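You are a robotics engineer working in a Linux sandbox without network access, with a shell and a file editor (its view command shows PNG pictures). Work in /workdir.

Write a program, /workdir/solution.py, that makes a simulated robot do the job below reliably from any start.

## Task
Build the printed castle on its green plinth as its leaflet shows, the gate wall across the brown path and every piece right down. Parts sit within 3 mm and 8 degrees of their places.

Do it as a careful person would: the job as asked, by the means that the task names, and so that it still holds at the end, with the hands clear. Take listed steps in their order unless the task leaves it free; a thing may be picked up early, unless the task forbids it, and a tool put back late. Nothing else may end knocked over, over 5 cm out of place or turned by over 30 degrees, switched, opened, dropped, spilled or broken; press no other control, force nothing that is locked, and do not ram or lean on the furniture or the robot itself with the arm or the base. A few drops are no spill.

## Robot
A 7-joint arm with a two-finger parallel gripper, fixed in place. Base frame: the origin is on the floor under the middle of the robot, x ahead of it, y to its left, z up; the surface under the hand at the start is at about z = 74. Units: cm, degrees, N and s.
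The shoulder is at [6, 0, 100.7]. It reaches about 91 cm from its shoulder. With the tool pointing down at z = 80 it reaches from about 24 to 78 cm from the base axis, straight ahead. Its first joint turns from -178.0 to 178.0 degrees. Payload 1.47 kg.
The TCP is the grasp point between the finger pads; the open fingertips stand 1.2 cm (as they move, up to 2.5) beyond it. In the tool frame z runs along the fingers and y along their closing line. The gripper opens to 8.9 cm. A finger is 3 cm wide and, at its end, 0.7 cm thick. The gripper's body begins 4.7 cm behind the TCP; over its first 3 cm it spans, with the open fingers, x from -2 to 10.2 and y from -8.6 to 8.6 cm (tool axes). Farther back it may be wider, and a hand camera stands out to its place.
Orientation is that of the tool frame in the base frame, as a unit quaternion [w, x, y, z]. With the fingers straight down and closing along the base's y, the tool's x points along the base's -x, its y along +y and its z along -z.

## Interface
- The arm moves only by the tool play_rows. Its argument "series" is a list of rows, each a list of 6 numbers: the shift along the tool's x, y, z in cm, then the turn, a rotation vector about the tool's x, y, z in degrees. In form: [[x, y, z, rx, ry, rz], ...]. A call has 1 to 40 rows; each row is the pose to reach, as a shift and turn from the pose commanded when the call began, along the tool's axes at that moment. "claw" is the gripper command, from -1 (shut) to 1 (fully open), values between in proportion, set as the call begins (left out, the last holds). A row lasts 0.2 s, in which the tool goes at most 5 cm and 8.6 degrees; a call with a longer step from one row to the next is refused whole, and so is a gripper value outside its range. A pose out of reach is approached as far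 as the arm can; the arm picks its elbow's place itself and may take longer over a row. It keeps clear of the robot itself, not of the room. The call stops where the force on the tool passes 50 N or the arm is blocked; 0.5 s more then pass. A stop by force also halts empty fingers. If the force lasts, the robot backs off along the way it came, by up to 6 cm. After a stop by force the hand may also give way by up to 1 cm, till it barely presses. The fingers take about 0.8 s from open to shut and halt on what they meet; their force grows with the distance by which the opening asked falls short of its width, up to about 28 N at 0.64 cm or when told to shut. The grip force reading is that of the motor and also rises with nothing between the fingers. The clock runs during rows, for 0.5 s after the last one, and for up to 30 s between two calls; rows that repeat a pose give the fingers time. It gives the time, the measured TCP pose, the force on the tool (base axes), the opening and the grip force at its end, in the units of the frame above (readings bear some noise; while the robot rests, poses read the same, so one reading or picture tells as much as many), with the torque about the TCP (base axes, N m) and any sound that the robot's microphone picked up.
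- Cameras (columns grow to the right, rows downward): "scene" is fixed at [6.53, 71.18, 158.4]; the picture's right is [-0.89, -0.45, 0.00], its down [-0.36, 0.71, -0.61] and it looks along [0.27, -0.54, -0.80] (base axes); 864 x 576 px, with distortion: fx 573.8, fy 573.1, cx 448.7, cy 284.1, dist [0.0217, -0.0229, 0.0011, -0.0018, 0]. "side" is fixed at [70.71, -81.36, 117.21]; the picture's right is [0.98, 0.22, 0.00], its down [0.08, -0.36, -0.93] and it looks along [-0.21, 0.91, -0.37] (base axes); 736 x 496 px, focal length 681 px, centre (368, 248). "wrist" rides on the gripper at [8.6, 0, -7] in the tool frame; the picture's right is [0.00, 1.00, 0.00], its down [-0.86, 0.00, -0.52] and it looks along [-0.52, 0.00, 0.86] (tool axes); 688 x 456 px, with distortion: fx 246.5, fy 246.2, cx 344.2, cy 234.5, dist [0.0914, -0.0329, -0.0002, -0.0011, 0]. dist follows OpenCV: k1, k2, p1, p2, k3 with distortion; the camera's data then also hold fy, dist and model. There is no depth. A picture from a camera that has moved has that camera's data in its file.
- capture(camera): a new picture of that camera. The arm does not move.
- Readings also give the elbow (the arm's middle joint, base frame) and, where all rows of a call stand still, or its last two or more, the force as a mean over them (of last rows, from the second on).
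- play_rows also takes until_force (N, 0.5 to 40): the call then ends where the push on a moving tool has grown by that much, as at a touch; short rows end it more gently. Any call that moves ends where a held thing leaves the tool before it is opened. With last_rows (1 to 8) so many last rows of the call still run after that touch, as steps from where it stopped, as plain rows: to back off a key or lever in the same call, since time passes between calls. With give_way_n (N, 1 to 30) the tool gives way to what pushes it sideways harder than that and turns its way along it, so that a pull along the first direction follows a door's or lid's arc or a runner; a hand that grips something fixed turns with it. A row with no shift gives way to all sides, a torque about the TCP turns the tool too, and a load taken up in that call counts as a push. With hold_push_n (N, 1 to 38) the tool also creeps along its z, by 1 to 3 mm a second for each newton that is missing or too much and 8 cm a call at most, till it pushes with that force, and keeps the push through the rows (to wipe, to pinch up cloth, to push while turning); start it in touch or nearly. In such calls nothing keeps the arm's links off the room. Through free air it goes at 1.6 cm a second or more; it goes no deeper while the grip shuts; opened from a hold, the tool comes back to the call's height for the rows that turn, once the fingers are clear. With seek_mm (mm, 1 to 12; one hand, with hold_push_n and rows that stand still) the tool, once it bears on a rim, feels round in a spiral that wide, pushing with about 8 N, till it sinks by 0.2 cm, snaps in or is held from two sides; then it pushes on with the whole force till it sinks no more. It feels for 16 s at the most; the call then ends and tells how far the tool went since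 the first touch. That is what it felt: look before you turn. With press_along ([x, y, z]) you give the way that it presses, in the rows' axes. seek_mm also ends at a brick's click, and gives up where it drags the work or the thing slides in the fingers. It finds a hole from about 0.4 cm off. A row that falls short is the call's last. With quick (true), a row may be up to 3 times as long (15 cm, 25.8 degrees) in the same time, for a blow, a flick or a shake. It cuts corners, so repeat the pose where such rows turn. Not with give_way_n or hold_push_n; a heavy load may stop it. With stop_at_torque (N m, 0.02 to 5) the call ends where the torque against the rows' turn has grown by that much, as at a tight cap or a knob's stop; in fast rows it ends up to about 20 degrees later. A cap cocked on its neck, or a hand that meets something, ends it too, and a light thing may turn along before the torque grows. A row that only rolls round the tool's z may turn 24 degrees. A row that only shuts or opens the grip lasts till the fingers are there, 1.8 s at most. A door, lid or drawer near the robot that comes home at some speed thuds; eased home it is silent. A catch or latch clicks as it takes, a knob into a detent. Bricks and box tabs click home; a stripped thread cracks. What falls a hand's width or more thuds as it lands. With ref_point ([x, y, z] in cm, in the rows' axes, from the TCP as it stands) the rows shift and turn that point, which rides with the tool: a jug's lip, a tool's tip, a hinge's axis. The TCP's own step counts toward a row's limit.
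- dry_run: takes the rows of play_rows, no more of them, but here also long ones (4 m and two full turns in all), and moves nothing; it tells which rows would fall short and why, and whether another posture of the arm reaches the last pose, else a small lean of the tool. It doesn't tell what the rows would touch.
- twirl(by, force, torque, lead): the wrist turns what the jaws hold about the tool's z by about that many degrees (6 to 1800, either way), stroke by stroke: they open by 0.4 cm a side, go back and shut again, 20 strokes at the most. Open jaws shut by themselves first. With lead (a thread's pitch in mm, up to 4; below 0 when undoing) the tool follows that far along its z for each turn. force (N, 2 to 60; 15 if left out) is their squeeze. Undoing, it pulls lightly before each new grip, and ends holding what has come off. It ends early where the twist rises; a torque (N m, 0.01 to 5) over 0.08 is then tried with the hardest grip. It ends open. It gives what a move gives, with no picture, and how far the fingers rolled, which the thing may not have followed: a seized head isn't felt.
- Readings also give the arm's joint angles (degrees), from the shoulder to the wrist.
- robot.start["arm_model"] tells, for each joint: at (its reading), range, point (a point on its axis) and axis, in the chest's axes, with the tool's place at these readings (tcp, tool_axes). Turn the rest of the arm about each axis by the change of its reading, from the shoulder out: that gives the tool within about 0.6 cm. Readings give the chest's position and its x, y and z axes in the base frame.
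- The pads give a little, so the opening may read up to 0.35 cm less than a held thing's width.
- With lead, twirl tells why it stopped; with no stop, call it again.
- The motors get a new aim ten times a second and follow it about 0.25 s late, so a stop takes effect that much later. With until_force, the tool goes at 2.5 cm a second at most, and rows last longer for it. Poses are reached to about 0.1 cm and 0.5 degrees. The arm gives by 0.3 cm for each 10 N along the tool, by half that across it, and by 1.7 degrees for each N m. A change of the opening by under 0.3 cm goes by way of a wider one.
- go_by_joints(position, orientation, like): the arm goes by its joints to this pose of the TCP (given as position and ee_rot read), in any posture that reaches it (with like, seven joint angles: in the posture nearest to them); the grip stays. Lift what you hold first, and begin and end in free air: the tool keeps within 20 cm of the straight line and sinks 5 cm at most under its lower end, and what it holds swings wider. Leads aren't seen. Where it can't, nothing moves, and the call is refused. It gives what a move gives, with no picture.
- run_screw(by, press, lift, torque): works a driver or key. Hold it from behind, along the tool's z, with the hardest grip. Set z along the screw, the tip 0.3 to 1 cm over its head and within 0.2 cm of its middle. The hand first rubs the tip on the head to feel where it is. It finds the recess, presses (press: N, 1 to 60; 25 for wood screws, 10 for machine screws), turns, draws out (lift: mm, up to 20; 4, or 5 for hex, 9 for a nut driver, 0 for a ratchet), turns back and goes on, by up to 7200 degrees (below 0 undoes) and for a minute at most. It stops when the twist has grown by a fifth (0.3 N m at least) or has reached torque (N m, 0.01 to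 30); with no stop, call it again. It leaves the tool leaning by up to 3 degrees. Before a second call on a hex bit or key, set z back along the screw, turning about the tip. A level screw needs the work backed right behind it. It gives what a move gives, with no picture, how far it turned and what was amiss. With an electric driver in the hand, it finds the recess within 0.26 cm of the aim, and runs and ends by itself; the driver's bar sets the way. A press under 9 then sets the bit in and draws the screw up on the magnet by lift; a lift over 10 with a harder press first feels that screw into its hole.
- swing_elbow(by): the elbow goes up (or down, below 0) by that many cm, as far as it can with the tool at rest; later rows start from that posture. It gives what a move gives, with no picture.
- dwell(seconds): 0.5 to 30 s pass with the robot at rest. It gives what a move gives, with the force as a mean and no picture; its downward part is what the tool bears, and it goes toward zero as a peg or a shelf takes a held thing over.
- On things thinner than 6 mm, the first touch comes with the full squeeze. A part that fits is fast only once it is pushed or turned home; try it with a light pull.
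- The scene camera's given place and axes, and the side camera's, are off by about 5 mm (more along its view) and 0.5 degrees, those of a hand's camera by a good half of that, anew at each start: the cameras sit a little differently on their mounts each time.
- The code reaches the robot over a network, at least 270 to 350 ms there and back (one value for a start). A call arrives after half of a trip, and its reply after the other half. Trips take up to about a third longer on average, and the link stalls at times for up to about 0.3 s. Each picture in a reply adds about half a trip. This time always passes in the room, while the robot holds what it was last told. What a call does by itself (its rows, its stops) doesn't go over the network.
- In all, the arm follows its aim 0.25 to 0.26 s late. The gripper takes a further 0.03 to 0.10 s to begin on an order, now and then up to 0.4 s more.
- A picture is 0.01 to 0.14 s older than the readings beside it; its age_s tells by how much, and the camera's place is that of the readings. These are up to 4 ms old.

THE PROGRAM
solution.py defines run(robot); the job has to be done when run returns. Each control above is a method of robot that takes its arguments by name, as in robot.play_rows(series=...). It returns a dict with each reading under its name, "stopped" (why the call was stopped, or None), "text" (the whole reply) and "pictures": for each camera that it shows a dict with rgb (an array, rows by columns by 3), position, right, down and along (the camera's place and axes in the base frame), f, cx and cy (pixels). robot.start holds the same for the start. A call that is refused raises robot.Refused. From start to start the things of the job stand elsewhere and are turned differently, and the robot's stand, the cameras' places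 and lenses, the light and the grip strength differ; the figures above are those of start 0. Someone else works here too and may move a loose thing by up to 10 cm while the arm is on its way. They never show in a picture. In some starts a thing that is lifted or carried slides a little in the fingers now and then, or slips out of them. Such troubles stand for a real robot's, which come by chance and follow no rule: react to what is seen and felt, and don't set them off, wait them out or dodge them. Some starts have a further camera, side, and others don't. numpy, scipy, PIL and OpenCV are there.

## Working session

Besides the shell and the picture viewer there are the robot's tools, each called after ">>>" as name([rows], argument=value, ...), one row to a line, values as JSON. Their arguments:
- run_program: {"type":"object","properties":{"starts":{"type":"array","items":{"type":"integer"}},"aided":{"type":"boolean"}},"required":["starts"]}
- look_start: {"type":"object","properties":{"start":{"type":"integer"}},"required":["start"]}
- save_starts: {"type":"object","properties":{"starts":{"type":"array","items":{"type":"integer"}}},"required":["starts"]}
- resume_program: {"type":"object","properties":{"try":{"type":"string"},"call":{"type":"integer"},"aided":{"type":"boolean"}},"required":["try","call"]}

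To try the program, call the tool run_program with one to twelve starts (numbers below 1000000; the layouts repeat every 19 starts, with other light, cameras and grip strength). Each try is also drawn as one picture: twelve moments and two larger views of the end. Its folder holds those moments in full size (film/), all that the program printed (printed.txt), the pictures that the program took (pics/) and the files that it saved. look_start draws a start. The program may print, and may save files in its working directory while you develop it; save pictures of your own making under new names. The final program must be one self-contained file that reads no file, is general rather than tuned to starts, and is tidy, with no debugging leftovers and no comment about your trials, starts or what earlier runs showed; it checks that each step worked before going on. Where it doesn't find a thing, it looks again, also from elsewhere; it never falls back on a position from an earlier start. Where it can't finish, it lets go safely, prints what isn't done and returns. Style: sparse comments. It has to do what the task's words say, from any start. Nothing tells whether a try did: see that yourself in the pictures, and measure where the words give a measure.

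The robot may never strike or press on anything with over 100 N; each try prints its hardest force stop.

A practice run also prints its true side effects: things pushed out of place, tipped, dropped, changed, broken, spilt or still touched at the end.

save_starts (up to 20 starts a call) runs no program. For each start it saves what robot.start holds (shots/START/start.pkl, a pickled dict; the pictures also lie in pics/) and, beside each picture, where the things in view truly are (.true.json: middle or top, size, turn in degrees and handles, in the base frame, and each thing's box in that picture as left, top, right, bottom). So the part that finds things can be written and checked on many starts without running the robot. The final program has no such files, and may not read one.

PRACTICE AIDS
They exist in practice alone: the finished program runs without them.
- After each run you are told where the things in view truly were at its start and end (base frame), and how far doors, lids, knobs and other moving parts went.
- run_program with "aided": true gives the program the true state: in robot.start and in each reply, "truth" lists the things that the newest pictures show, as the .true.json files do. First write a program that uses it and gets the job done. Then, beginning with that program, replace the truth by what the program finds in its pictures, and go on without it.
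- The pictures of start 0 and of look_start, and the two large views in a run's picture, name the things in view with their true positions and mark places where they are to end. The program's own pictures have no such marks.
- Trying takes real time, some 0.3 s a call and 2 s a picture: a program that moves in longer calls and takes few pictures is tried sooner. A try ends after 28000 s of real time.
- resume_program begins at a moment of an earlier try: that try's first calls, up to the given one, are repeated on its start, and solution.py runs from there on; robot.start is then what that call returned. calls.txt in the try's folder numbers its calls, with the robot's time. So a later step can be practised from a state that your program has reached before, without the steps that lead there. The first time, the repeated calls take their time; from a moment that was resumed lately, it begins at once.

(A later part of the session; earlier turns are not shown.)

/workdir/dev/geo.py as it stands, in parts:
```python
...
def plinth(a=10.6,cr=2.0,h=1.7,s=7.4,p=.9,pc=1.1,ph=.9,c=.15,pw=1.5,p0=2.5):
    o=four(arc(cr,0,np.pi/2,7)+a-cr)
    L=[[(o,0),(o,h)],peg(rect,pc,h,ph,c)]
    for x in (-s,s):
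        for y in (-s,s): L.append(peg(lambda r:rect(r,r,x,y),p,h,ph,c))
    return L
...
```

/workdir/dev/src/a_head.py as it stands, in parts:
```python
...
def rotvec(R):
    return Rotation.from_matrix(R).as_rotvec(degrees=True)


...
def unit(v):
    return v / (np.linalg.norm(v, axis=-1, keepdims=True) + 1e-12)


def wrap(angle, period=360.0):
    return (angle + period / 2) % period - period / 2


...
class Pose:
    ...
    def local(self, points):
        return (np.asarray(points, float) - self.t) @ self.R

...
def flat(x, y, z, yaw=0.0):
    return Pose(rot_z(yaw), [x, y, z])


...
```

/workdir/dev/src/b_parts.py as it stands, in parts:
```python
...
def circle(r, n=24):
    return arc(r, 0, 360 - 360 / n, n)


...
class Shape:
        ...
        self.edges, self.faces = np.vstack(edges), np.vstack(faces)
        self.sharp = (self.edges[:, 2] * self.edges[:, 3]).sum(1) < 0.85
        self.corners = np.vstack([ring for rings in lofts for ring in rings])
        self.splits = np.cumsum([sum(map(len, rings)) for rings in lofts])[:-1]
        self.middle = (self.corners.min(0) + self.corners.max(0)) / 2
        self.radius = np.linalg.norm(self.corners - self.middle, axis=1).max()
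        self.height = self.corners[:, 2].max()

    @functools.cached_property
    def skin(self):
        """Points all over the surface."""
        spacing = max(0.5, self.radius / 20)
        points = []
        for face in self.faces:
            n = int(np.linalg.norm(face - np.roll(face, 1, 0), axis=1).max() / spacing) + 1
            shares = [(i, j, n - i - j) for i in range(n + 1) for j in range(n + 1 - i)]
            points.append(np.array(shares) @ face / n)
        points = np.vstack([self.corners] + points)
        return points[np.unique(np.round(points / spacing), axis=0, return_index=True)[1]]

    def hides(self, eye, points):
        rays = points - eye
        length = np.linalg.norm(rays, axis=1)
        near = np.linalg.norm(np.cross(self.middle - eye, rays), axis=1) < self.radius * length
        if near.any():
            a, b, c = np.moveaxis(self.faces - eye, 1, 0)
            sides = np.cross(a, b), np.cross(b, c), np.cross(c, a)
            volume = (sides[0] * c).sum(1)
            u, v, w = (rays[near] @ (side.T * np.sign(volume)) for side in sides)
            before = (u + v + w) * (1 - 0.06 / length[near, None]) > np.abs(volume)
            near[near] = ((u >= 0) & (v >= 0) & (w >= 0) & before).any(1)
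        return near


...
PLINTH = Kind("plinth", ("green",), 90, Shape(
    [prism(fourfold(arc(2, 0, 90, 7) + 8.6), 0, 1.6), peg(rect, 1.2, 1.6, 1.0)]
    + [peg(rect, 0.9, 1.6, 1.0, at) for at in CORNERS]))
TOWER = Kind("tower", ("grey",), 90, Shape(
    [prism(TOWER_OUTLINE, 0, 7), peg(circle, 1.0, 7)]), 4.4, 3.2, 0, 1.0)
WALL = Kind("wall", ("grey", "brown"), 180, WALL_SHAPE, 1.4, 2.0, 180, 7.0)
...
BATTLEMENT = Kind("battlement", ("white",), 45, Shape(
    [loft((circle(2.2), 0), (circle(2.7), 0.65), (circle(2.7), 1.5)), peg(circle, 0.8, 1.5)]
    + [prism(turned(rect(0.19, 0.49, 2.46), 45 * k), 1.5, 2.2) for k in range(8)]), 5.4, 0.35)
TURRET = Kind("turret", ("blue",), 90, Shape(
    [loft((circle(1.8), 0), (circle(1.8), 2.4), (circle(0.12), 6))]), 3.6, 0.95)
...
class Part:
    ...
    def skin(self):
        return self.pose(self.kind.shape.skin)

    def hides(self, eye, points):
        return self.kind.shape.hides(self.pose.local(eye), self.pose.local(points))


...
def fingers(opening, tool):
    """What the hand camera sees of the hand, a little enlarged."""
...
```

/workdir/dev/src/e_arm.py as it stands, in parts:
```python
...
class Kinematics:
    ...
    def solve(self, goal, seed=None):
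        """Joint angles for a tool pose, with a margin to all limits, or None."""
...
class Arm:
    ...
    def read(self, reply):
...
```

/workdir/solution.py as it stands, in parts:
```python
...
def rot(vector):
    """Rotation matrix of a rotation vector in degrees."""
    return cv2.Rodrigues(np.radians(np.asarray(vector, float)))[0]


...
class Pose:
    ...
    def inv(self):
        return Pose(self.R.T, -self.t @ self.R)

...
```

View /workdir/v/m1.png

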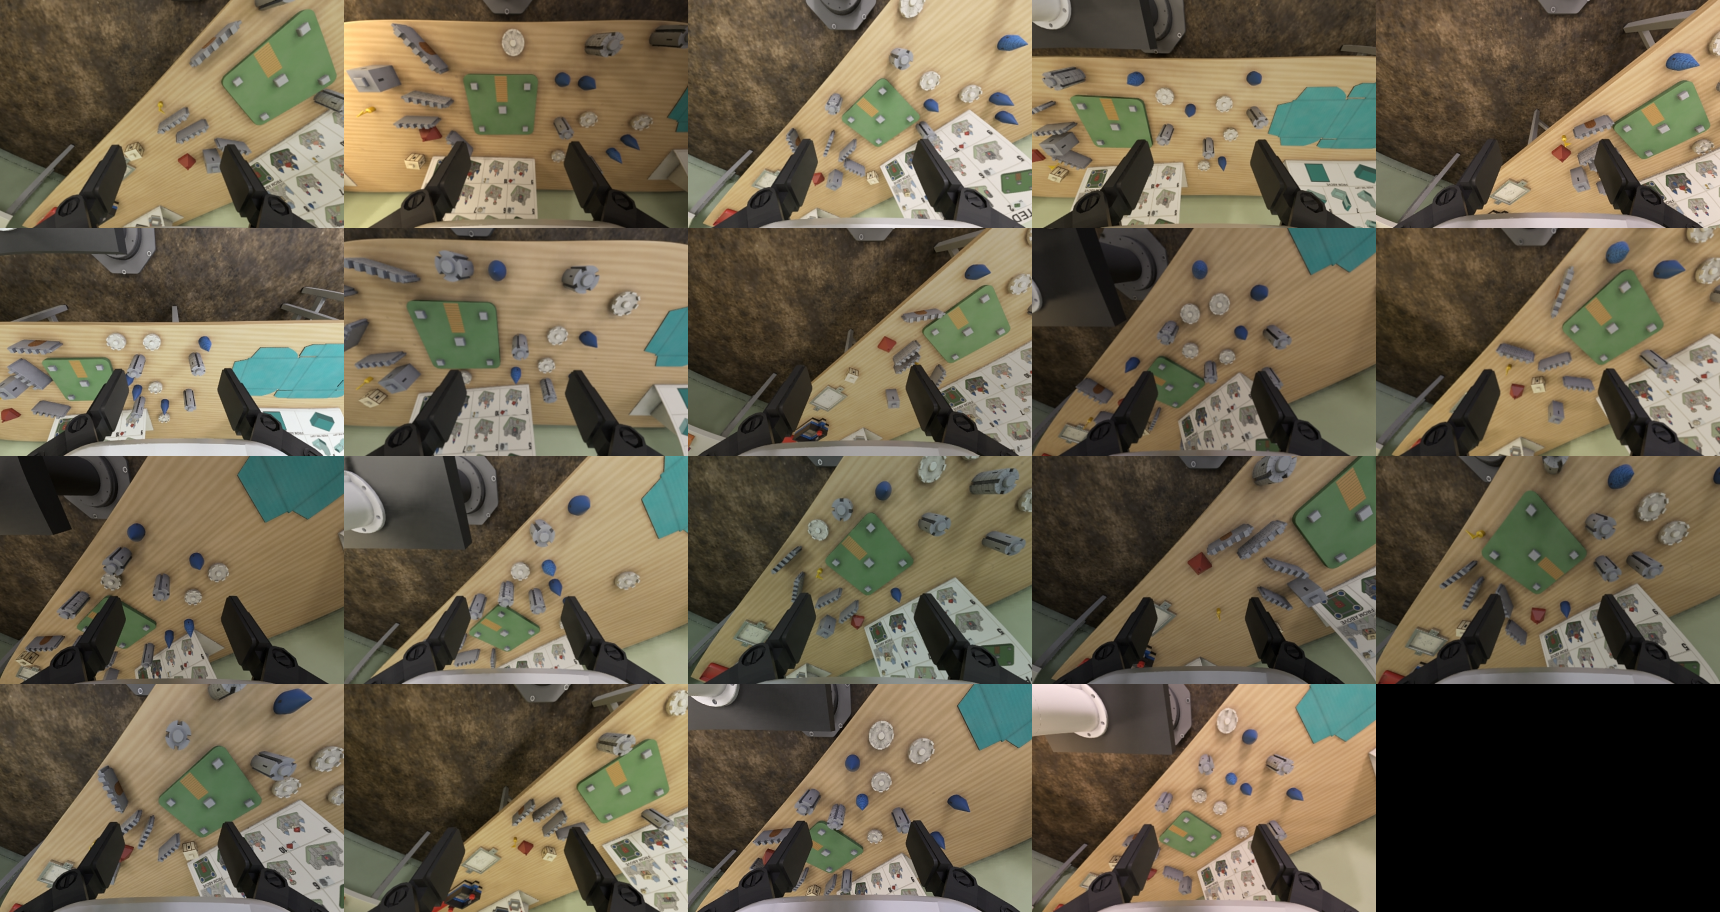

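```bash
cd /workdir && ls dev/src && cat > dev/src/c_vision.py <<'EOF'
# ---------------------------------------------------------------- pictures

HAND_CAMERA = Pose(np.array([[0, 1, 0], [-0.856, 0, -0.517], [-0.517, 0, 0.856]]).T, [8.6, 0, -7])

# Mean and spread of log(R/G), log(B/G) and log brightness, each less the bench's own.
COLOURS = {
    "wood": ((0, 0, -0.1), (0.05, 0.07, 0.5)),
    "grey": ((-0.2, 0.44, -0.45), (0.06, 0.09, 0.45)),
    "white": ((-0.16, 0.27, 0.1), (0.05, 0.07, 0.25)),
    "cream": ((-0.14, 0.12, 0.1), (0.04, 0.06, 0.25)),
    "blue": ((-0.7, 0.95, -0.8), (0.2, 0.2, 0.45)),
    "red": ((0.65, 0.2, -0.7), (0.2, 0.15, 0.4)),
    "yellow": ((0.03, -0.75, -0.05), (0.08, 0.3, 0.3)),
    "green": ((-0.5, 0.0, -0.35), (0.1, 0.1, 0.3)),
    "brown": ((0.3, -0.1, -0.8), (0.1, 0.15, 0.3)),
}


class View:
    """A picture of the hand camera, with the camera's pose."""

    def __init__(self, picture, opening, mount):
        u, _, vt = np.linalg.svd(np.c_[picture["right"], picture["down"], picture["along"]])
        self.reading = Pose(u @ vt, picture["position"])
        self.camera = self.reading * mount
        self.tool = self.reading * HAND_CAMERA.inv()
        self.hand = fingers(opening, self.tool)
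        self.focal = np.array([picture["f"], picture.get("fy", picture["f"])])
        self.centre = np.array([picture["cx"], picture["cy"]])
        self.dist = np.array(picture.get("dist", [0] * 5), float)
        self.rgb = picture["rgb"].astype(np.float32)
        self.size = np.array(self.rgb.shape[1::-1])
        self.tones = self.rgb @ np.float32([[1 / 3, 1.5, 0.5], [1 / 3, -1.5, 0.5], [1 / 3, 0, -1]])

    def project(self, points):
        q = self.camera.local(points)
        x, y = (q[:, :2] / np.maximum(q[:, 2:], 0.1)).T
        k1, k2, p1, p2, k3 = self.dist
        r2 = np.minimum(x * x + y * y, 3.5)
        gain = 1 + r2 * (k1 + r2 * (k2 + r2 * k3))
        return np.stack([x * gain + 2 * p1 * x * y + p2 * (r2 + 2 * x * x),
                         y * gain + 2 * p2 * x * y + p1 * (r2 + 2 * y * y)], 1) * self.focal + self.centre

    def inside(self, pixels, margin=4):
        return ((pixels > margin) & (pixels < self.size - 1 - margin)).all(1)

    def sees(self, point):
        point = np.reshape(point, (1, 3))
        return self.inside(self.project(point))[0] and not self.hand.hides(self.camera.t, point)[0]

    def outline(self, part):
        """The window of the picture that holds a part, and the part's mask in it."""
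        shape = part.kind.shape
        pixels = np.clip(self.project(part.pose(shape.corners)), -1500, 1500)
        low = np.clip(pixels.min(0), 0, self.size - 1).astype(int)
        high = np.clip(pixels.max(0) + 2, low + 1, self.size).astype(int)
        mask = np.zeros((high - low)[::-1], np.uint8)
        for piece in np.split(((pixels - low) * 8).astype(np.int32), shape.splits):
            cv2.fillConvexPoly(mask, cv2.convexHull(piece), 1, shift=3)
        return np.s_[low[1]:high[1], low[0]:high[0]], mask > 0

    def cover(self, parts, margin=0):
        covered = np.zeros(self.size[::-1], np.uint8)
        for part in parts:
            if self.camera.local(part.middle)[2] > 0:
                window, mask = self.outline(part)
                covered[window] |= mask
        return cv2.dilate(covered, np.ones((2 * margin + 1,) * 2, np.uint8)) > 0


EOF
python3 - <<'EOF'
p='/workdir/dev/src/b_parts.py'
s=open(p).read()
s=s.replace('''        return self.pose(self.kind.shape.skin)
''','''        return self.pose(self.kind.shape.skin)

    def hides(self, eye, points):
        return self.kind.shape.hides(self.pose.local(eye), self.pose.local(points))
''')
open(p,'w').write(s)
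EOF
cat > dev/lib.py <<'EOF'
import glob, pickle, json, time, sys, os
for _f in sorted(glob.glob('/workdir/dev/src/[a-y]_*.py')): exec(compile(open(_f).read(), _f, 'exec'))
def trace(*a): pass
np.set_printoptions(suppress=True, linewidth=200, precision=2)
TK = {'castle plinth': PLINTH, 'round tower': TOWER, 'tower battlement': BATTLEMENT, 'pointed turret': TURRET, 'plain wall': WALL}
def truth(start):
    out = {}
    for f in glob.glob(f'/workdir/shots/{start % 19}/pics/*.true.json'):
        for t in json.load(open(f))['things']:
            if t['name'] in TK: out[tuple(t['centre'])] = Part(TK[t['name']], flat(*t['centre'][:2], 74, t['yaw']))
    return list(out.values())
def overlay(v, parts, sc=2):
    im = cv2.resize(np.clip(v.rgb[..., ::-1], 0, 255).astype(np.uint8), None, fx=sc, fy=sc, interpolation=cv2.INTER_CUBIC)
    for p in parts:
        if p.kind.name == 'hand':
            m = cv2.resize(v.cover([p]).astype(np.uint8), None, fx=sc, fy=sc, interpolation=0)
            cv2.drawContours(im, cv2.findContours(m, cv2.RETR_LIST, 1)[0], -1, (0, 255, 255), 1)
            continue
        W, _ = edge_points(p, v, [v.hand] + [q for q in parts if q is not p and q.kind.name != 'hand'])
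        for q in v.project(W): cv2.circle(im, tuple(np.round(((q + .5) * sc - .5) * 16).astype(int).tolist()), 10, (255, 0, 255), -1, cv2.LINE_AA, 4)
    return im
EOF
cat > /tmp/t1.py <<'EOF'
exec(open('/workdir/dev/lib.py').read())
ims=[]
L=pickle.load(open('/workdir/runs/005_start0/log.pkl','rb'))
for i in (36,38,40,43):
    v=View(L[i]['pictures']['wrist'],L[i]['state']['opening'],Pose()); ims.append(overlay(v,[v.hand],1)[150:])
for s in (1,4,5,13,14):
    st=pickle.load(open(f'/workdir/shots/{s}/start.pkl','rb')); p=st['pictures']['wrist']
    v=View(p,st['opening'],Pose()); ims.append(overlay(v,[v.hand],1)[150:])
cv2.imwrite('/workdir/v/m1.png',np.vstack([np.hstack(ims[i:i+3]) for i in (0,3,6)]))
for s in range(19):
    st=pickle.load(open(f'/workdir/shots/{s}/start.pkl','rb')); p=st['pictures']['wrist']
    w,x,y,z=st['ee_rot']; T=Pose(Rotation.from_quat([x,y,z,w]).as_matrix(),st['position'])
    v=View(p,8.87,Pose()); d=T.inv()*v.tool
    print(s,p['rgb'].shape,p['f'],p['cx'],p['cy'],p.get('dist'),d.t,rotvec(d.R),st['opening'])
EOF
python3 /tmp/t1.py
```

```text
a_head.py
b_parts.py
e_arm.py
0 (456, 688, 3) 246.5 344.2 234.5 [ 0.09 -0.03 -0.   -0.    0.  ] [ 0.03 -0.07  0.01] [ 0.01 -0.01  0.01] 8.87
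1 (456, 688, 3) 246.5 344.2 234.5 [ 0.09 -0.03 -0.   -0.    0.  ] [0.04 0.06 0.03] [-0.01 -0.07  0.03] 8.89
2 (456, 688, 3) 246.5 344.2 234.5 [ 0.09 -0.03 -0.   -0.    0.  ] [ 0.02 -0.04  0.03] [-0.02  0.04 -0.02] 8.91
3 (456, 688, 3) 246.5 344.2 234.5 [ 0.09 -0.03 -0.   -0.    0.  ] [0.09 0.01 0.03] [ 0.04 -0.03  0.09] 8.88
4 (456, 688, 3) 246.5 344.2 234.5 [ 0.09 -0.03 -0.   -0.    0.  ] [ 0.04 -0.07  0.05] [-0.02 -0.05 -0.01] 8.88
5 (456, 688, 3) 246.5 344.2 234.5 [ 0.09 -0.03 -0.   -0.    0.  ] [-0.03 -0.03  0.02] [ 0.03  0.02 -0.16] 8.89
6 (456, 688, 3) 246.5 344.2 234.5 [ 0.09 -0.03 -0.   -0.    0.  ] [ 0.09 -0.1   0.05] [ 0.11 -0.01 -0.03] 8.89
7 (456, 688, 3) 246.5 344.2 234.5 [ 0.09 -0.03 -0.   -0.    0.  ] [ 0.11 -0.02  0.05] [ 0.02 -0.1  -0.04] 8.87
8 (456, 688, 3) 246.5 344.2 234.5 [ 0.09 -0.03 -0.   -0.    0.  ] [-0.02  0.01  0.04] [-0.02 -0.09  0.02] 8.88
9 (456, 688, 3) 246.5 344.2 234.5 [ 0.09 -0.03 -0.   -0.    0.  ] [ 0.04 -0.08  0.03] [-0.03  0.03 -0.03] 8.86
10 (456, 688, 3) 246.5 344.2 234.5 [ 0.09 -0.03 -0.   -0.    0.  ] [-0.05 -0.02  0.01] [ 0.05  0.03 -0.04] 8.88
11 (456, 688, 3) 246.5 344.2 234.5 [ 0.09 -0.03 -0.   -0.    0.  ] [0.08 0.   0.05] [ 0.02 -0.02 -0.04] 8.88
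12 (456, 688, 3) 246.5 344.2 234.5 [ 0.09 -0.03 -0.   -0.    0.  ] [ 0.05 -0.06  0.04] [-0.14 -0.    0.06] 8.89
13 (456, 688, 3) 246.5 344.2 234.5 [ 0.09 -0.03 -0.   -0.    0.  ] [-0.01  0.04  0.14] [-0.02  0.03 -0.01] 8.86
14 (456, 688, 3) 246.5 344.2 234.5 [ 0.09 -0.03 -0.   -0.    0.  ] [-0.01  0.06  0.02] [-0.01 -0.03 -0.06] 8.9
15 (456, 688, 3) 246.5 344.2 234.5 [ 0.09 -0.03 -0.   -0.    0.  ] [ 0.08  0.04 -0.01] [ 0.02 -0.09 -0.08] 8.88
16 (456, 688, 3) 246.5 344.2 234.5 [ 0.09 -0.03 -0.   -0.    0.  ] [-0.01 -0.03  0.05] [ 0.   -0.02 -0.08] 8.87
17 (456, 688, 3) 246.5 344.2 234.5 [ 0.09 -0.03 -0.   -0.    0.  ] [0.   0.05 0.07] [0.04 0.04 0.09] 8.88
18 (456, 688, 3) 246.5 344.2 234.5 [ 0.09 -0.03 -0.   -0.    0.  ] [ 0.01 -0.03  0.06] [0.08 0.06 0.05] 8.87
```

View /workdir/v/m1.png

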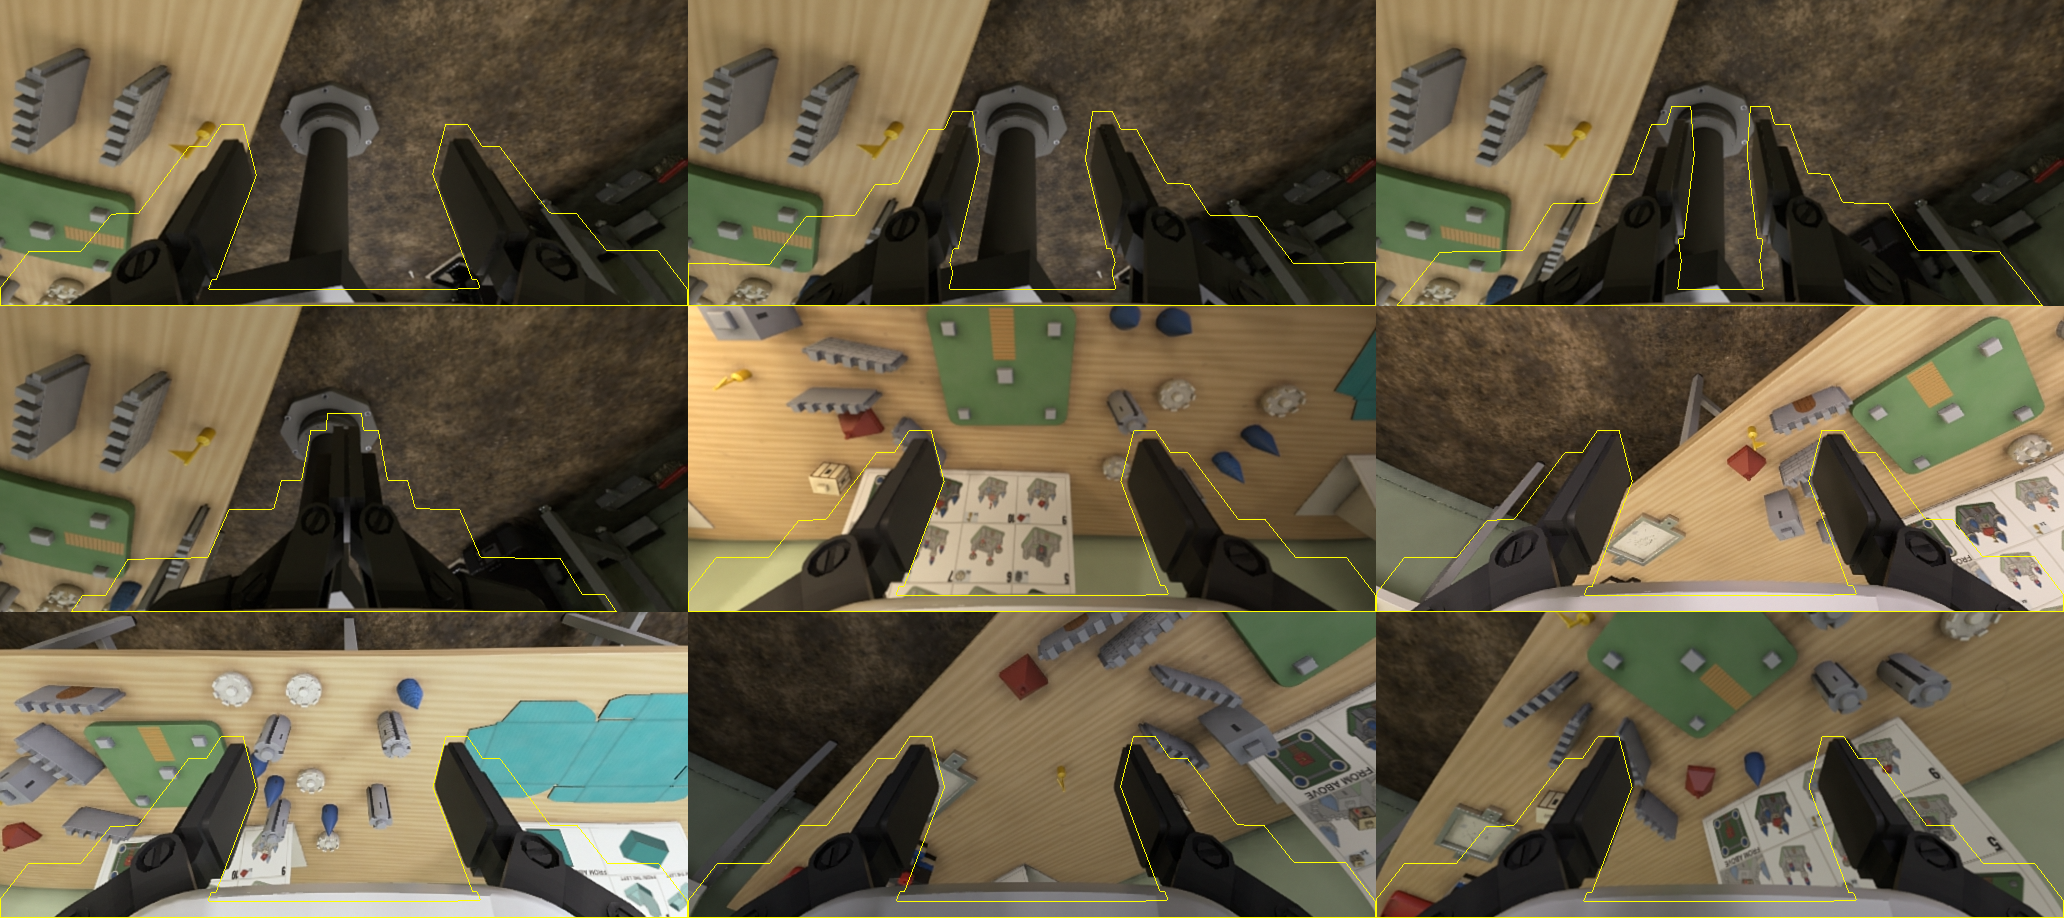

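```bash
cd /workdir && python3 - <<'EOF'
p='/workdir/dev/src/c_vision.py'
s=open(p).read()
s=s.replace('''        return ((pixels > margin) & (pixels < self.size - 1 - margin)).all(1)
''','''        return ((pixels > margin) & (pixels < self.size - (margin + 1, BODY_ROWS))).all(1)
''')
s=s.replace('''
# Mean and spread''','''BODY_ROWS = 44  # the gripper's body fills the picture's last rows

# Mean and spread''')
s+='''def edge_points(part, view, others):
    """Points on the edges of a part that the view shows, and the edges' directions."""
    shape, eye = part.kind.shape, view.camera.t
    towards = part.pose.local(eye) - shape.edges[:, 0]
    first, second = ((towards * shape.edges[:, k]).sum(1) > 0 for k in (2, 3))
    edges = shape.edges[(first != second) | (first & second & shape.sharp)]
    a, b = part.pose(edges[:, 0]), part.pose(edges[:, 1])
    length = np.linalg.norm(view.project(a) - view.project(b), axis=1)
    counts = np.clip(np.round(length / 3), length > 0.8, 50).astype(int)
    index = np.repeat(np.arange(len(a)), counts)
    share = (np.arange(len(index)) - (np.cumsum(counts) - counts)[index] + 0.5) / counts[index]
    points = a[index] + (b - a)[index] * share[:, None]
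    seen = view.inside(view.project(points)) & (view.camera.local(points)[:, 2] > 3)
    for other in [view.hand, part] + [p for p in others if p is not part]:
        if seen.any():
            seen[seen] = ~other.hides(eye, points[seen])
    return points[seen], unit(b - a)[index[seen]]


def edge_offsets(view, points, directions, reach):
    """For each point: pixels to the picture's edge, its weight, and pixels per cm of motion."""
    pixels = view.project(points)
    slopes = np.stack([view.project(points + 1e-3 * a) - pixels for a in np.eye(3)], 2) / 1e-3
    tangent = unit(np.einsum("nij,nj->ni", slopes, directions))
    normal = tangent[:, ::-1] * [1, -1]
    steps = np.arange(-reach - 1.5, reach + 1.6, 0.5)
    profile = 0
    for side in (-1, 0, 1):
        at = np.float32((pixels + side * tangent)[:, None] + steps[:, None] * normal[:, None])
        profile += cv2.remap(view.tones, at, None, cv2.INTER_CUBIC, borderMode=cv2.BORDER_REPLICATE) / 3
    contrast = np.linalg.norm(profile[:, 2:] - profile[:, :-2], axis=2)
    contrast /= profile[:, :, 0].mean(1, keepdims=True) + 20
    before, here, after = contrast[:, :-2], contrast[:, 1:-1], contrast[:, 2:]
    steps = steps[2:-2]
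    score = ((here >= after) & (here > before)) * np.minimum(here, 0.12)
    score = score * np.exp(-0.5 * (steps / (0.6 * reach)) ** 2)
    best = np.arange(len(points)), score.argmax(1)
    a, b, c = before[best], here[best], after[best]
    offset = steps[best[1]] + np.clip(0.25 * (a - c) / np.minimum(a - 2 * b + c, -1e-6), -0.5, 0.5)
    weight = np.clip((b - 0.015) / 0.04, 0, 1) * (score[best] > 0)
    weight *= np.clip(1 - (offset / reach) ** 2, 0, 1) ** 2
    return offset, weight, np.einsum("ni,nij->nj", normal, slopes)


def twist_rows(frame, points, slopes):
    """Pixels per cm and per degree of a motion along and about the frame's axes."""
    return np.c_[slopes @ frame.R, np.radians(np.cross(points - frame.t, slopes)) @ frame.R]


def twist(x):
    return Pose(rot(x[3:]), x[:3])


ON_BENCH = (1, 1, 0, 0, 0, 15)
COARSE, FINE = (5, 4, 2.5, 1.5, 1.5), (2.5, 1.5, 1.5)


def fit(parts, views, others=(), freedom=ON_BENCH, frame=None, reaches=COARSE, emphasis=None):
    """Moves parts as one body onto their edges in the views.

    freedom is how far they may be off, along and about the axes of frame. Returns the motion,
    the share of the edges that was found, and the number of edge points in view.
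    """
    frame = frame or Pose(None, parts[0].pose.t)
    spread = np.maximum(freedom, 1e-4)
    x, starts, others = np.zeros(6), [p.pose for p in parts], [*parts, *others]
    motion, found, count = Pose(), 0.0, 0
    for turn, reach in enumerate(reaches):
        if turn % 2 == 0:
            edges = [(p, v, *edge_points(p, v, others)) for p in parts for v in views]
            sampled = motion
        H, g, found, count = np.diag(spread ** -2.0), -x / spread ** 2, 0.0, 0
        since = motion * sampled.inv()
        for part, view, points, directions in edges:
            if len(points):
                points = since(points)
                offset, weight, slopes = edge_offsets(view, points, directions @ since.R.T, reach)
                J = twist_rows(Pose(frame.R, motion(frame.t)), points, slopes)
                found, count = found + weight.sum(), count + len(weight)
                weight = weight * (emphasis or {}).get(part, 1.0) / 4
                H, g = H + J.T @ (J * weight[:, None]), g + J.T @ (weight * offset)
        x += np.linalg.solve(H, g)
        motion = frame * twist(x) * frame.inv()
        for part, start in zip(parts, starts):
            part.pose = motion * start
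    return motion, found / max(count, 1), count


def calibrate(plinth, views, others):
    """Finds how the camera sits on its mount, and the plinth's pose, from views all round."""
    spread = np.array([0.5] * 3 + [0.7] * 3 + [2, 2, 0.1, 1e-4, 1e-4, 10])
    x, start = np.zeros(12), plinth.pose
    for reach in (9, 9, 7, 5, 4, 3, 2.5, 2, 1.5, 1.5):
        H, g, found = np.diag(spread ** -2.0), -x / spread ** 2, []
        for view in views:
            points, directions = edge_points(plinth, view, others)
            if len(points):
                offset, weight, slopes = edge_offsets(view, points, directions, reach)
                J = np.c_[-twist_rows(view.camera, points, slopes),
                          twist_rows(plinth.pose, points, slopes)]
                H, g = H + J.T @ (J * weight[:, None]), g + J.T @ (weight * offset)
                found.extend(weight)
        x += np.linalg.solve(H, g)
        plinth.pose = start * twist(x[6:])
        for view in views:
            view.camera = view.reading * twist(x[:6])
    return twist(x[:6]), np.mean(found or [0])


'''
open(p,'w').write(s)
EOF
cat > /tmp/t2.py <<'EOF'
exec(open('/workdir/dev/lib.py').read())
out={}
for s in (1,3,4,8,9,13,14,16):
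    L=pickle.load(open(f'/workdir/runs/006_start{s}/log.pkl','rb'))
    V=[View(l['pic'],8.87,Pose()) for l in L]
    P=truth(s); pl=[p for p in P if p.kind is PLINTH][0]; t0=pl.pose
    t=time.time(); m,q=calibrate(pl,V[8:],P); t1=time.time()-t
    pl.pose=t0; m2,q2=calibrate(pl,V,P)
    print(s,'%.2f'%t1,m.t,rotvec(m.R),'%.2f'%q,'|',m2.t,rotvec(m2.R),'%.2f'%q2,pl.pose.t-t0.t,len(P))
    r=[]
    for p in P:
        t0=p.pose; t=time.time(); _,f,n=fit([p],V,P); r.append('%s %.2f %d %.2f %.0f'%(p.kind.name[:3],f,n,np.linalg.norm(p.pose.t-t0.t),wrap(p.pose.yaw-t0.yaw)))
    print('   ',' | '.join(r[:9]),'%.2f'%(time.time()-t))
    out[s]=(m2.R,m2.t,[(p.kind.name,p.pose.R,p.pose.t) for p in P])
pickle.dump(out,open('/workdir/dev/cal.pkl','wb'))
EOF
python3 /tmp/t2.py
```

```text
1 0.37 [-0.08 -0.13 -0.13] [ 0.04 -0.04  0.1 ] 0.75 | [-0.12 -0.08 -0.15] [ 0.12  0.07 -0.02] 0.74 [-0.    0.07 -0.09] 16
    pli 0.74 5436 0.00 -0 | tow 0.74 765 0.12 -0 | bat 0.70 1776 0.06 -0 | tur 0.92 76 0.09 -2 | tow 0.75 1203 0.08 0 | bat 0.69 1507 0.05 0 | tur 0.85 180 0.04 2 | tow 0.72 2167 0.07 0 | bat 0.67 1104 0.07 0 0.10
3 0.28 [0.26 0.13 0.27] [-0.14 -0.09  0.01] 0.81 | [0.24 0.17 0.27] [-0.04 -0.03 -0.14] 0.80 [-0.08 -0.01 -0.03] 16
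    pli 0.80 4851 0.00 0 | tow 0.79 1199 0.07 -0 | bat 0.71 1464 0.07 -0 | tur 0.90 379 0.15 -2 | tow 0.80 1004 0.09 -0 | bat 0.70 1146 0.08 -0 | tur 0.92 189 0.12 -1 | tow 0.78 1572 0.06 0 | bat 0.70 1049 0.06 0 0.08
4 0.30 [-0.12  0.13 -0.35] [ 0.05  0.38 -0.41] 0.83 | [-0.07  0.17 -0.37] [ 0.14  0.23 -0.21] 0.78 [-0.03 -0.03  0.03] 16
    pli 0.78 5869 0.00 -0 | tow 0.78 2239 0.03 -0 | bat 0.74 1609 0.07 -0 | tur 0.92 304 0.11 6 | tow 0.82 669 0.09 0 | bat 0.74 2179 0.03 -0 | tur 0.92 303 0.05 -2 | tow 0.80 605 0.01 0 | bat 0.75 1644 0.05 0 0.03
8 0.26 [ 0.03 -0.23 -0.2 ] [ 0.25 -0.04 -0.07] 0.75 | [ 0.05 -0.18 -0.22] [ 0.33 -0.09 -0.04] 0.74 [ 0.05  0.05 -0.05] 16
    pli 0.74 5452 0.00 -0 | tow 0.74 939 0.02 0 | bat 0.68 1372 0.11 0 | tur 0.88 179 0.09 -3 | tow 0.65 679 0.13 -0 | bat 0.67 1344 0.12 -0 | tur 0.89 143 0.08 -1 | tow 0.74 875 0.10 0 | bat 0.72 2263 0.12 -0 0.11
9 0.25 [-0.06  0.02  0.42] [-0.24  0.06  0.39] 0.74 | [-0.08  0.05  0.41] [-0.17  0.11  0.38] 0.73 [ 0.   -0.01 -0.04] 16
    pli 0.73 5790 0.00 -0 | tow 0.75 1012 0.15 -0 | bat 0.66 904 0.05 0 | tur 0.91 319 0.10 3 | tow 0.77 1445 0.11 -0 | bat 0.67 958 0.06 -0 | tur 0.90 164 0.05 1 | tow 0.75 602 0.04 0 | bat 0.70 1741 0.10 0 0.08
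13 0.27 [ 0.24 -0.25 -0.99] [-0.16  0.23 -0.14] 0.81 | [ 0.26 -0.22 -0.97] [-0.07  0.2  -0.07] 0.78 [-0.09  0.07 -0.07] 16
    pli 0.78 5396 0.00 0 | tow 0.80 1252 0.07 -0 | bat 0.77 1837 0.09 0 | tur 0.96 123 0.08 -1 | tow 0.80 2090 0.09 0 | bat 0.74 2398 0.12 -0 | tur 0.95 253 0.07 2 | tow 0.84 925 0.08 1 | bat 0.77 1193 0.14 -0 0.09
14 0.29 [-0.19  0.15 -0.28] [-0.09 -0.25  0.12] 0.78 | [-0.25  0.21 -0.29] [ 0.03 -0.11 -0.03] 0.76 [ 0.04  0.05 -0.04] 16
    pli 0.76 5138 0.00 -0 | tow 0.81 1213 0.05 0 | bat 0.71 1557 0.15 -0 | tur 0.92 225 0.12 2 | tow 0.74 2354 0.14 1 | bat 0.72 895 0.08 0 | tur 0.90 202 0.13 4 | tow 0.77 2201 0.12 -0 | bat 0.71 1748 0.13 0 0.07
16 0.28 [ 0.03 -0.11  0.57] [-0.11  0.34 -0.25] 0.79 | [ 0.14 -0.08  0.55] [-0.07  0.07  0.2 ] 0.78 [ 0.04 -0.05 -0.05] 16
    pli 0.78 5738 0.00 0 | tow 0.73 1547 0.02 -0 | bat 0.70 1558 0.05 -0 | tur 0.93 195 0.04 1 | tow 0.76 1093 0.03 -0 | bat 0.72 697 0.06 0 | tur 0.92 169 0.03 1 | tow 0.80 1144 0.03 -0 | bat 0.69 1574 0.05 -0 0.10
```

```bash
cd /workdir && cat >> dev/lib.py <<'EOF'
KN = {k.name: k for k in (PLINTH, TOWER, WALL, KEEP, BATTLEMENT, TURRET, STOREY, ROOF, FLAG, LEAFLET)}
def load6(s):
    R, t, P = pickle.load(open('/workdir/dev/cal.pkl', 'rb'))[s]
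    L = pickle.load(open(f'/workdir/runs/006_start{s}/log.pkl', 'rb'))
    return [View(l['pic'], 8.87, Pose(R, t)) for l in L], [Part(KN[n], Pose(R, t)) for n, R, t in P]
EOF
cat > /tmp/t3.py <<'EOF'
exec(open('/workdir/dev/lib.py').read())
def feat(v):
    l=np.log(cv2.blur(v.rgb,(3,3))+4); return np.dstack([l[...,0]-l[...,1],l[...,2]-l[...,1],l[...,1]])
acc={}
for s in (1,3,4,8,9,13,14,16):
    V,P=load6(s); pl=[p for p in P if p.kind is PLINTH][0]
    row=[]
    for v in V:
        F=feat(v); g=np.array([[x,y,0] for x in np.arange(-40,40,.5) for y in np.arange(-14,14,.5)])
        uv=v.project(pl.pose(g)); uv=uv[v.inside(uv)].astype(int)
        cov=v.cover(P+[v.hand],3); uv=uv[~cov[uv[:,1],uv[:,0]]]
        if len(uv)<300: continue
        w=F[uv[:,1],uv[:,0]]; ref=np.median(w,0); row.append(ref)
        acc.setdefault('wood',[]).append(w-ref)
        for p in P:
            m=v.cover([p])&~v.cover([v.hand]+[q for q in P if q is not p and q.kind is not PLINTH],2); m[-44:]=0
            m=cv2.erode(m.astype(np.uint8),np.ones((5,5),np.uint8))>0
            acc.setdefault(p.kind.name,[]).append((F[m]-ref)[::3]); acc.setdefault((s,p.kind.name),[]).append((F[m]-ref)[::3])
    row=np.array(row); print(s,'a',row[:,0],'\n  b',row[:,1],'\n  L',row[:,2])
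    print('    ',{k:np.median(np.vstack(acc[s,k]),0) for k in ('tower','battlement','turret','plinth')})
for k,v in acc.items():
    if isinstance(k,str): print(k,*np.percentile(np.vstack(v),[5,16,50,84,95],axis=0).T)
EOF
python3 /tmp/t3.py | sed 's/array//g'
```

```text
1 a [0.22 0.22 0.21 0.22 0.22 0.22 0.23 0.23 0.22 0.21 0.22 0.22 0.22] 
  b [-0.39 -0.38 -0.38 -0.38 -0.38 -0.41 -0.42 -0.43 -0.4  -0.37 -0.38 -0.37 -0.4 ] 
  L [5.   4.77 4.72 4.66 4.68 4.57 4.42 4.35 4.65 4.78 4.7  4.75 4.66]
     {'tower': ([-0.1 ,  0.2 , -0.37], dtype=float32), 'battlement': ([-0.12,  0.22,  0.14], dtype=float32), 'turret': ([-0.37,  0.56, -0.71], dtype=float32), 'plinth': ([-0.4 , -0.08, -0.15], dtype=float32)}
3 a [0.14 0.12 0.12 0.12 0.12 0.12 0.12 0.13 0.13 0.13 0.12 0.15 0.13] 
  b [-0.35 -0.32 -0.31 -0.3  -0.31 -0.31 -0.31 -0.31 -0.33 -0.31 -0.32 -0.34 -0.33] 
  L [5.12 5.23 5.19 5.19 5.15 5.2  5.19 5.21 5.19 5.1  5.06 5.16 5.16]
     {'tower': ([-0.07,  0.19, -0.35], dtype=float32), 'battlement': ([-0.07,  0.21,  0.08], dtype=float32), 'turret': ([-0.33,  0.54, -0.8 ], dtype=float32), 'plinth': ([-0.3 , -0.11, -0.17], dtype=float32)}
4 a [0.21 0.2  0.19 0.19 0.19 0.19 0.19 0.19 0.19 0.19 0.19 0.2  0.2 ] 
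  b [-0.32 -0.33 -0.3  -0.29 -0.29 -0.29 -0.3  -0.3  -0.29 -0.28 -0.29 -0.3  -0.32] 
  L [5.05 5.01 5.15 5.04 5.05 5.08 5.14 5.13 5.16 5.08 5.16 4.97 5.13]
     {'tower': ([-0.11,  0.17, -0.37], dtype=float32), 'battlement': ([-0.11,  0.19,  0.1 ], dtype=float32), 'turret': ([-0.38,  0.55, -0.8 ], dtype=float32), 'plinth': ([-0.38, -0.09, -0.12], dtype=float32)}
8 a [0.19 0.2  0.2  0.19 0.19 0.2  0.21 0.22 0.2  0.2  0.2  0.21 0.21] 
  b [-0.32 -0.31 -0.31 -0.31 -0.31 -0.33 -0.36 -0.37 -0.32 -0.31 -0.32 -0.35 -0.34] 
  L [4.76 4.61 4.65 4.64 4.61 4.56 4.53 4.52 4.63 4.47 4.62 4.56 4.56]
     {'tower': ([-0.12,  0.18, -0.39], dtype=float32), 'battlement': ([-0.14,  0.22,  0.2 ], dtype=float32), 'turret': ([-0.4 ,  0.58, -0.96], dtype=float32), 'plinth': ([-0.43, -0.07, -0.15], dtype=float32)}
9 a [0.19 0.19 0.18 0.17 0.17 0.17 0.17 0.17 0.18 0.18 0.18 0.18 0.18] 
  b [-0.37 -0.36 -0.34 -0.32 -0.32 -0.31 -0.3  -0.31 -0.33 -0.32 -0.33 -0.33 -0.34] 
  L [4.94 4.93 4.96 4.99 4.95 4.95 4.96 5.06 4.89 4.91 4.94 4.89 4.98]
     {'tower': ([-0.1 ,  0.16, -0.26], dtype=float32), 'battlement': ([-0.12,  0.21,  0.13], dtype=float32), 'turret': ([-0.38,  0.54, -0.85], dtype=float32), 'plinth': ([-0.39, -0.08, -0.14], dtype=float32)}
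13 a [0.16 0.16 0.15 0.15 0.14 0.15 0.15 0.15 0.15 0.14 0.15 0.16 0.15] 
  b [-0.31 -0.29 -0.27 -0.25 -0.24 -0.25 -0.25 -0.25 -0.25 -0.24 -0.25 -0.27 -0.27] 
  L [4.68 4.66 4.78 4.84 4.9  4.85 4.77 4.89 4.72 4.76 4.8  4.64 4.8 ]
     {'tower': ([-0.13,  0.22, -0.46], dtype=float32), 'battlement': ([-0.12,  0.2 ,  0.13], dtype=float32), 'turret': ([-0.38,  0.57, -1.01], dtype=float32), 'plinth': ([-0.41, -0.08, -0.2 ], dtype=float32)}
14 a [0.15 0.15 0.15 0.15 0.15 0.16 0.16 0.17 0.16 0.14 0.15 0.16 0.16] 
  b [-0.31 -0.29 -0.29 -0.3  -0.29 -0.31 -0.33 -0.36 -0.32 -0.27 -0.3  -0.32 -0.31] 
  L [4.85 4.84 4.89 4.79 4.81 4.74 4.75 4.69 4.85 4.85 4.83 4.67 4.81]
     {'tower': ([-0.12,  0.22, -0.39], dtype=float32), 'battlement': ([-0.12,  0.21,  0.13], dtype=float32), 'turret': ([-0.41,  0.61, -0.8 ], dtype=float32), 'plinth': ([-0.41, -0.08, -0.13], dtype=float32)}
16 a [0.14 0.14 0.13 0.13 0.13 0.12 0.11 0.12 0.15 0.13 0.14 0.14 0.14] 
  b [-0.36 -0.35 -0.33 -0.32 -0.32 -0.31 -0.31 -0.33 -0.35 -0.32 -0.33 -0.35 -0.35] 
  L [5.   5.08 5.06 5.06 5.08 5.16 5.14 5.13 4.96 5.06 5.04 5.01 5.05]
     {'tower': ([-0.09,  0.22, -0.38], dtype=float32), 'battlement': ([-0.1 ,  0.22,  0.11], dtype=float32), 'turret': ([-0.36,  0.57, -0.79], dtype=float32), 'plinth': ([-0.35, -0.09, -0.16], dtype=float32)}
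wood [-0.04 -0.02  0.    0.02  0.04] [-0.06 -0.04  0.    0.03  0.12] [-0.38 -0.17  0.    0.09  0.2 ]
plinth [-0.44 -0.42 -0.39 -0.29 -0.05] [-0.14 -0.11 -0.09 -0.06  0.17] [-0.37 -0.24 -0.15 -0.09 -0.  ]
tower [-0.17 -0.15 -0.11 -0.07 -0.03] [0.07 0.11 0.2  0.31 0.34] [-1.24 -0.77 -0.37 -0.07  0.05]
battlement [-0.14 -0.13 -0.11 -0.07 -0.03] [-0.01  0.1   0.21  0.24  0.26] [-0.46 -0.18  0.12  0.26  0.38]
turret [-0.5  -0.45 -0.38 -0.29 -0.22] [0.42 0.49 0.56 0.67 0.76] [-1.3  -1.09 -0.84 -0.63 -0.47]
wall [-0.16 -0.15 -0.12 -0.07 -0.03] [0.06 0.12 0.27 0.34 0.37] [-1.12 -0.83 -0.48 -0.15 -0.01]
```

```bash
cd /workdir && python3 - <<'EOF'
import re
p='/workdir/dev/src/c_vision.py'
s=open(p).read()
a=s.index('# Mean and spread'); b=s.index('class View')
s=s[:a]+'''# Colour, share, mean and spread of log(R/G), log(B/G) and log G, each less the bench's own.
COLOURS = [
    ("wood", 6, (0, 0, 0), (0.025, 0.04, 0.15)),
    ("wood", 2, (0.02, -0.02, -0.4), (0.035, 0.05, 0.3)),
    ("wood", 0.5, (-0.04, 0.1, 0.18), (0.025, 0.05, 0.1)),
    ("wood", 1, (0.02, 0.03, -1.3), (0.05, 0.07, 0.35)),
    ("grey", 0.5, (-0.14, 0.31, -0.2), (0.03, 0.05, 0.2)),
    ("grey", 0.7, (-0.09, 0.16, -0.55), (0.035, 0.06, 0.35)),
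    ("white", 0.5, (-0.12, 0.22, 0.2), (0.025, 0.04, 0.13)),
    ("white", 0.2, (-0.07, 0.11, -0.15), (0.03, 0.06, 0.18)),
    ("cream", 0.15, (-0.08, 0.09, 0.2), (0.025, 0.05, 0.15)),
    ("blue", 0.3, (-0.38, 0.58, -0.85), (0.1, 0.14, 0.3)),
    ("red", 0.2, (0.5, 0.15, -0.75), (0.15, 0.1, 0.3)),
    ("yellow", 0.1, (0.02, -0.5, -0.05), (0.06, 0.2, 0.25)),
    ("green", 1, (-0.39, -0.09, -0.17), (0.06, 0.05, 0.2)),
    ("brown", 0.1, (0.22, -0.08, -0.7), (0.07, 0.1, 0.3)),
]


'''+s[b:]
s=s.replace('''    def project(self, points):''','''    @functools.cached_property
    def colours(self):
        """For each colour, how likely each pixel has it."""
        r, g, b = cv2.split(np.log(cv2.GaussianBlur(self.rgb, (0, 0), 0.7) + 4))
        tone = np.stack([r - g, b - g, g])
        pixels = tone[:, ::4, ::4].reshape(3, -1).T
        warm = pixels[(abs(pixels[:, 0] - 0.2) < 0.17) & (abs(pixels[:, 1] + 0.4) < 0.25)]
        warm = warm if len(warm) > 200 else pixels
        bench = np.median(warm[warm[:, 2] > np.percentile(warm[:, 2], 90) - 0.45], axis=0)
        maps = {}
        for name, share, mean, spread in COLOURS:
            gap = (tone - np.float32(bench + mean)[:, None, None]) / np.float32(spread)[:, None, None]
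            density = np.float32(share / np.prod(spread)) * (1 + (gap ** 2).sum(0) / 9) ** -6
            maps[name] = maps.get(name, 0) + density
        total = sum(maps.values()) + 0.05
        return {name: np.uint8(255 * m / total) for name, m in maps.items()}

    def share(self, names):
        return sum(self.colours[name] / np.float32(255) for name in names)

    def project(self, points):''')
open(p,'w').write(s)
EOF
cat >> dev/lib.py <<'EOF'
PAL = dict(wood=(40, 60, 80), grey=(140, 140, 140), white=(255, 255, 255), cream=(255, 200, 255), blue=(255, 60, 0), red=(0, 0, 255), yellow=(0, 255, 255), green=(0, 170, 0), brown=(0, 120, 255))
def classes(v): return sum(m[..., None] / 255 * np.array(PAL[k]) for k, m in v.colours.items()).astype(np.uint8)
def montage(ims, cols, name='m1'):
    ims = list(ims); H = max(i.shape[0] for i in ims); W = max(i.shape[1] for i in ims)
    ims = [cv2.copyMakeBorder(i, 0, H - i.shape[0], 0, W - i.shape[1], 0) for i in ims]
    while len(ims) % cols: ims.append(ims[0] * 0)
    cv2.imwrite(f'/workdir/v/{name}.png', np.vstack([np.hstack(ims[i:i + cols]) for i in range(0, len(ims), cols)]))
EOF
cat > /tmp/t4.py <<'EOF'
exec(open('/workdir/dev/lib.py').read())
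ims=[]
for s,i in ((1,2),(3,2),(13,3)):
    V,P=load6(s); t=time.time(); V[i].colours; print(time.time()-t); ims.append((overlay(V[i],[],1)[:412],classes(V[i])[:412]))
montage([a for a,b in ims]+[b for a,b in ims],3)
EOF
python3 /tmp/t4.py
```

```text
0.03911948204040527
0.022052288055419922
0.016711950302124023
```

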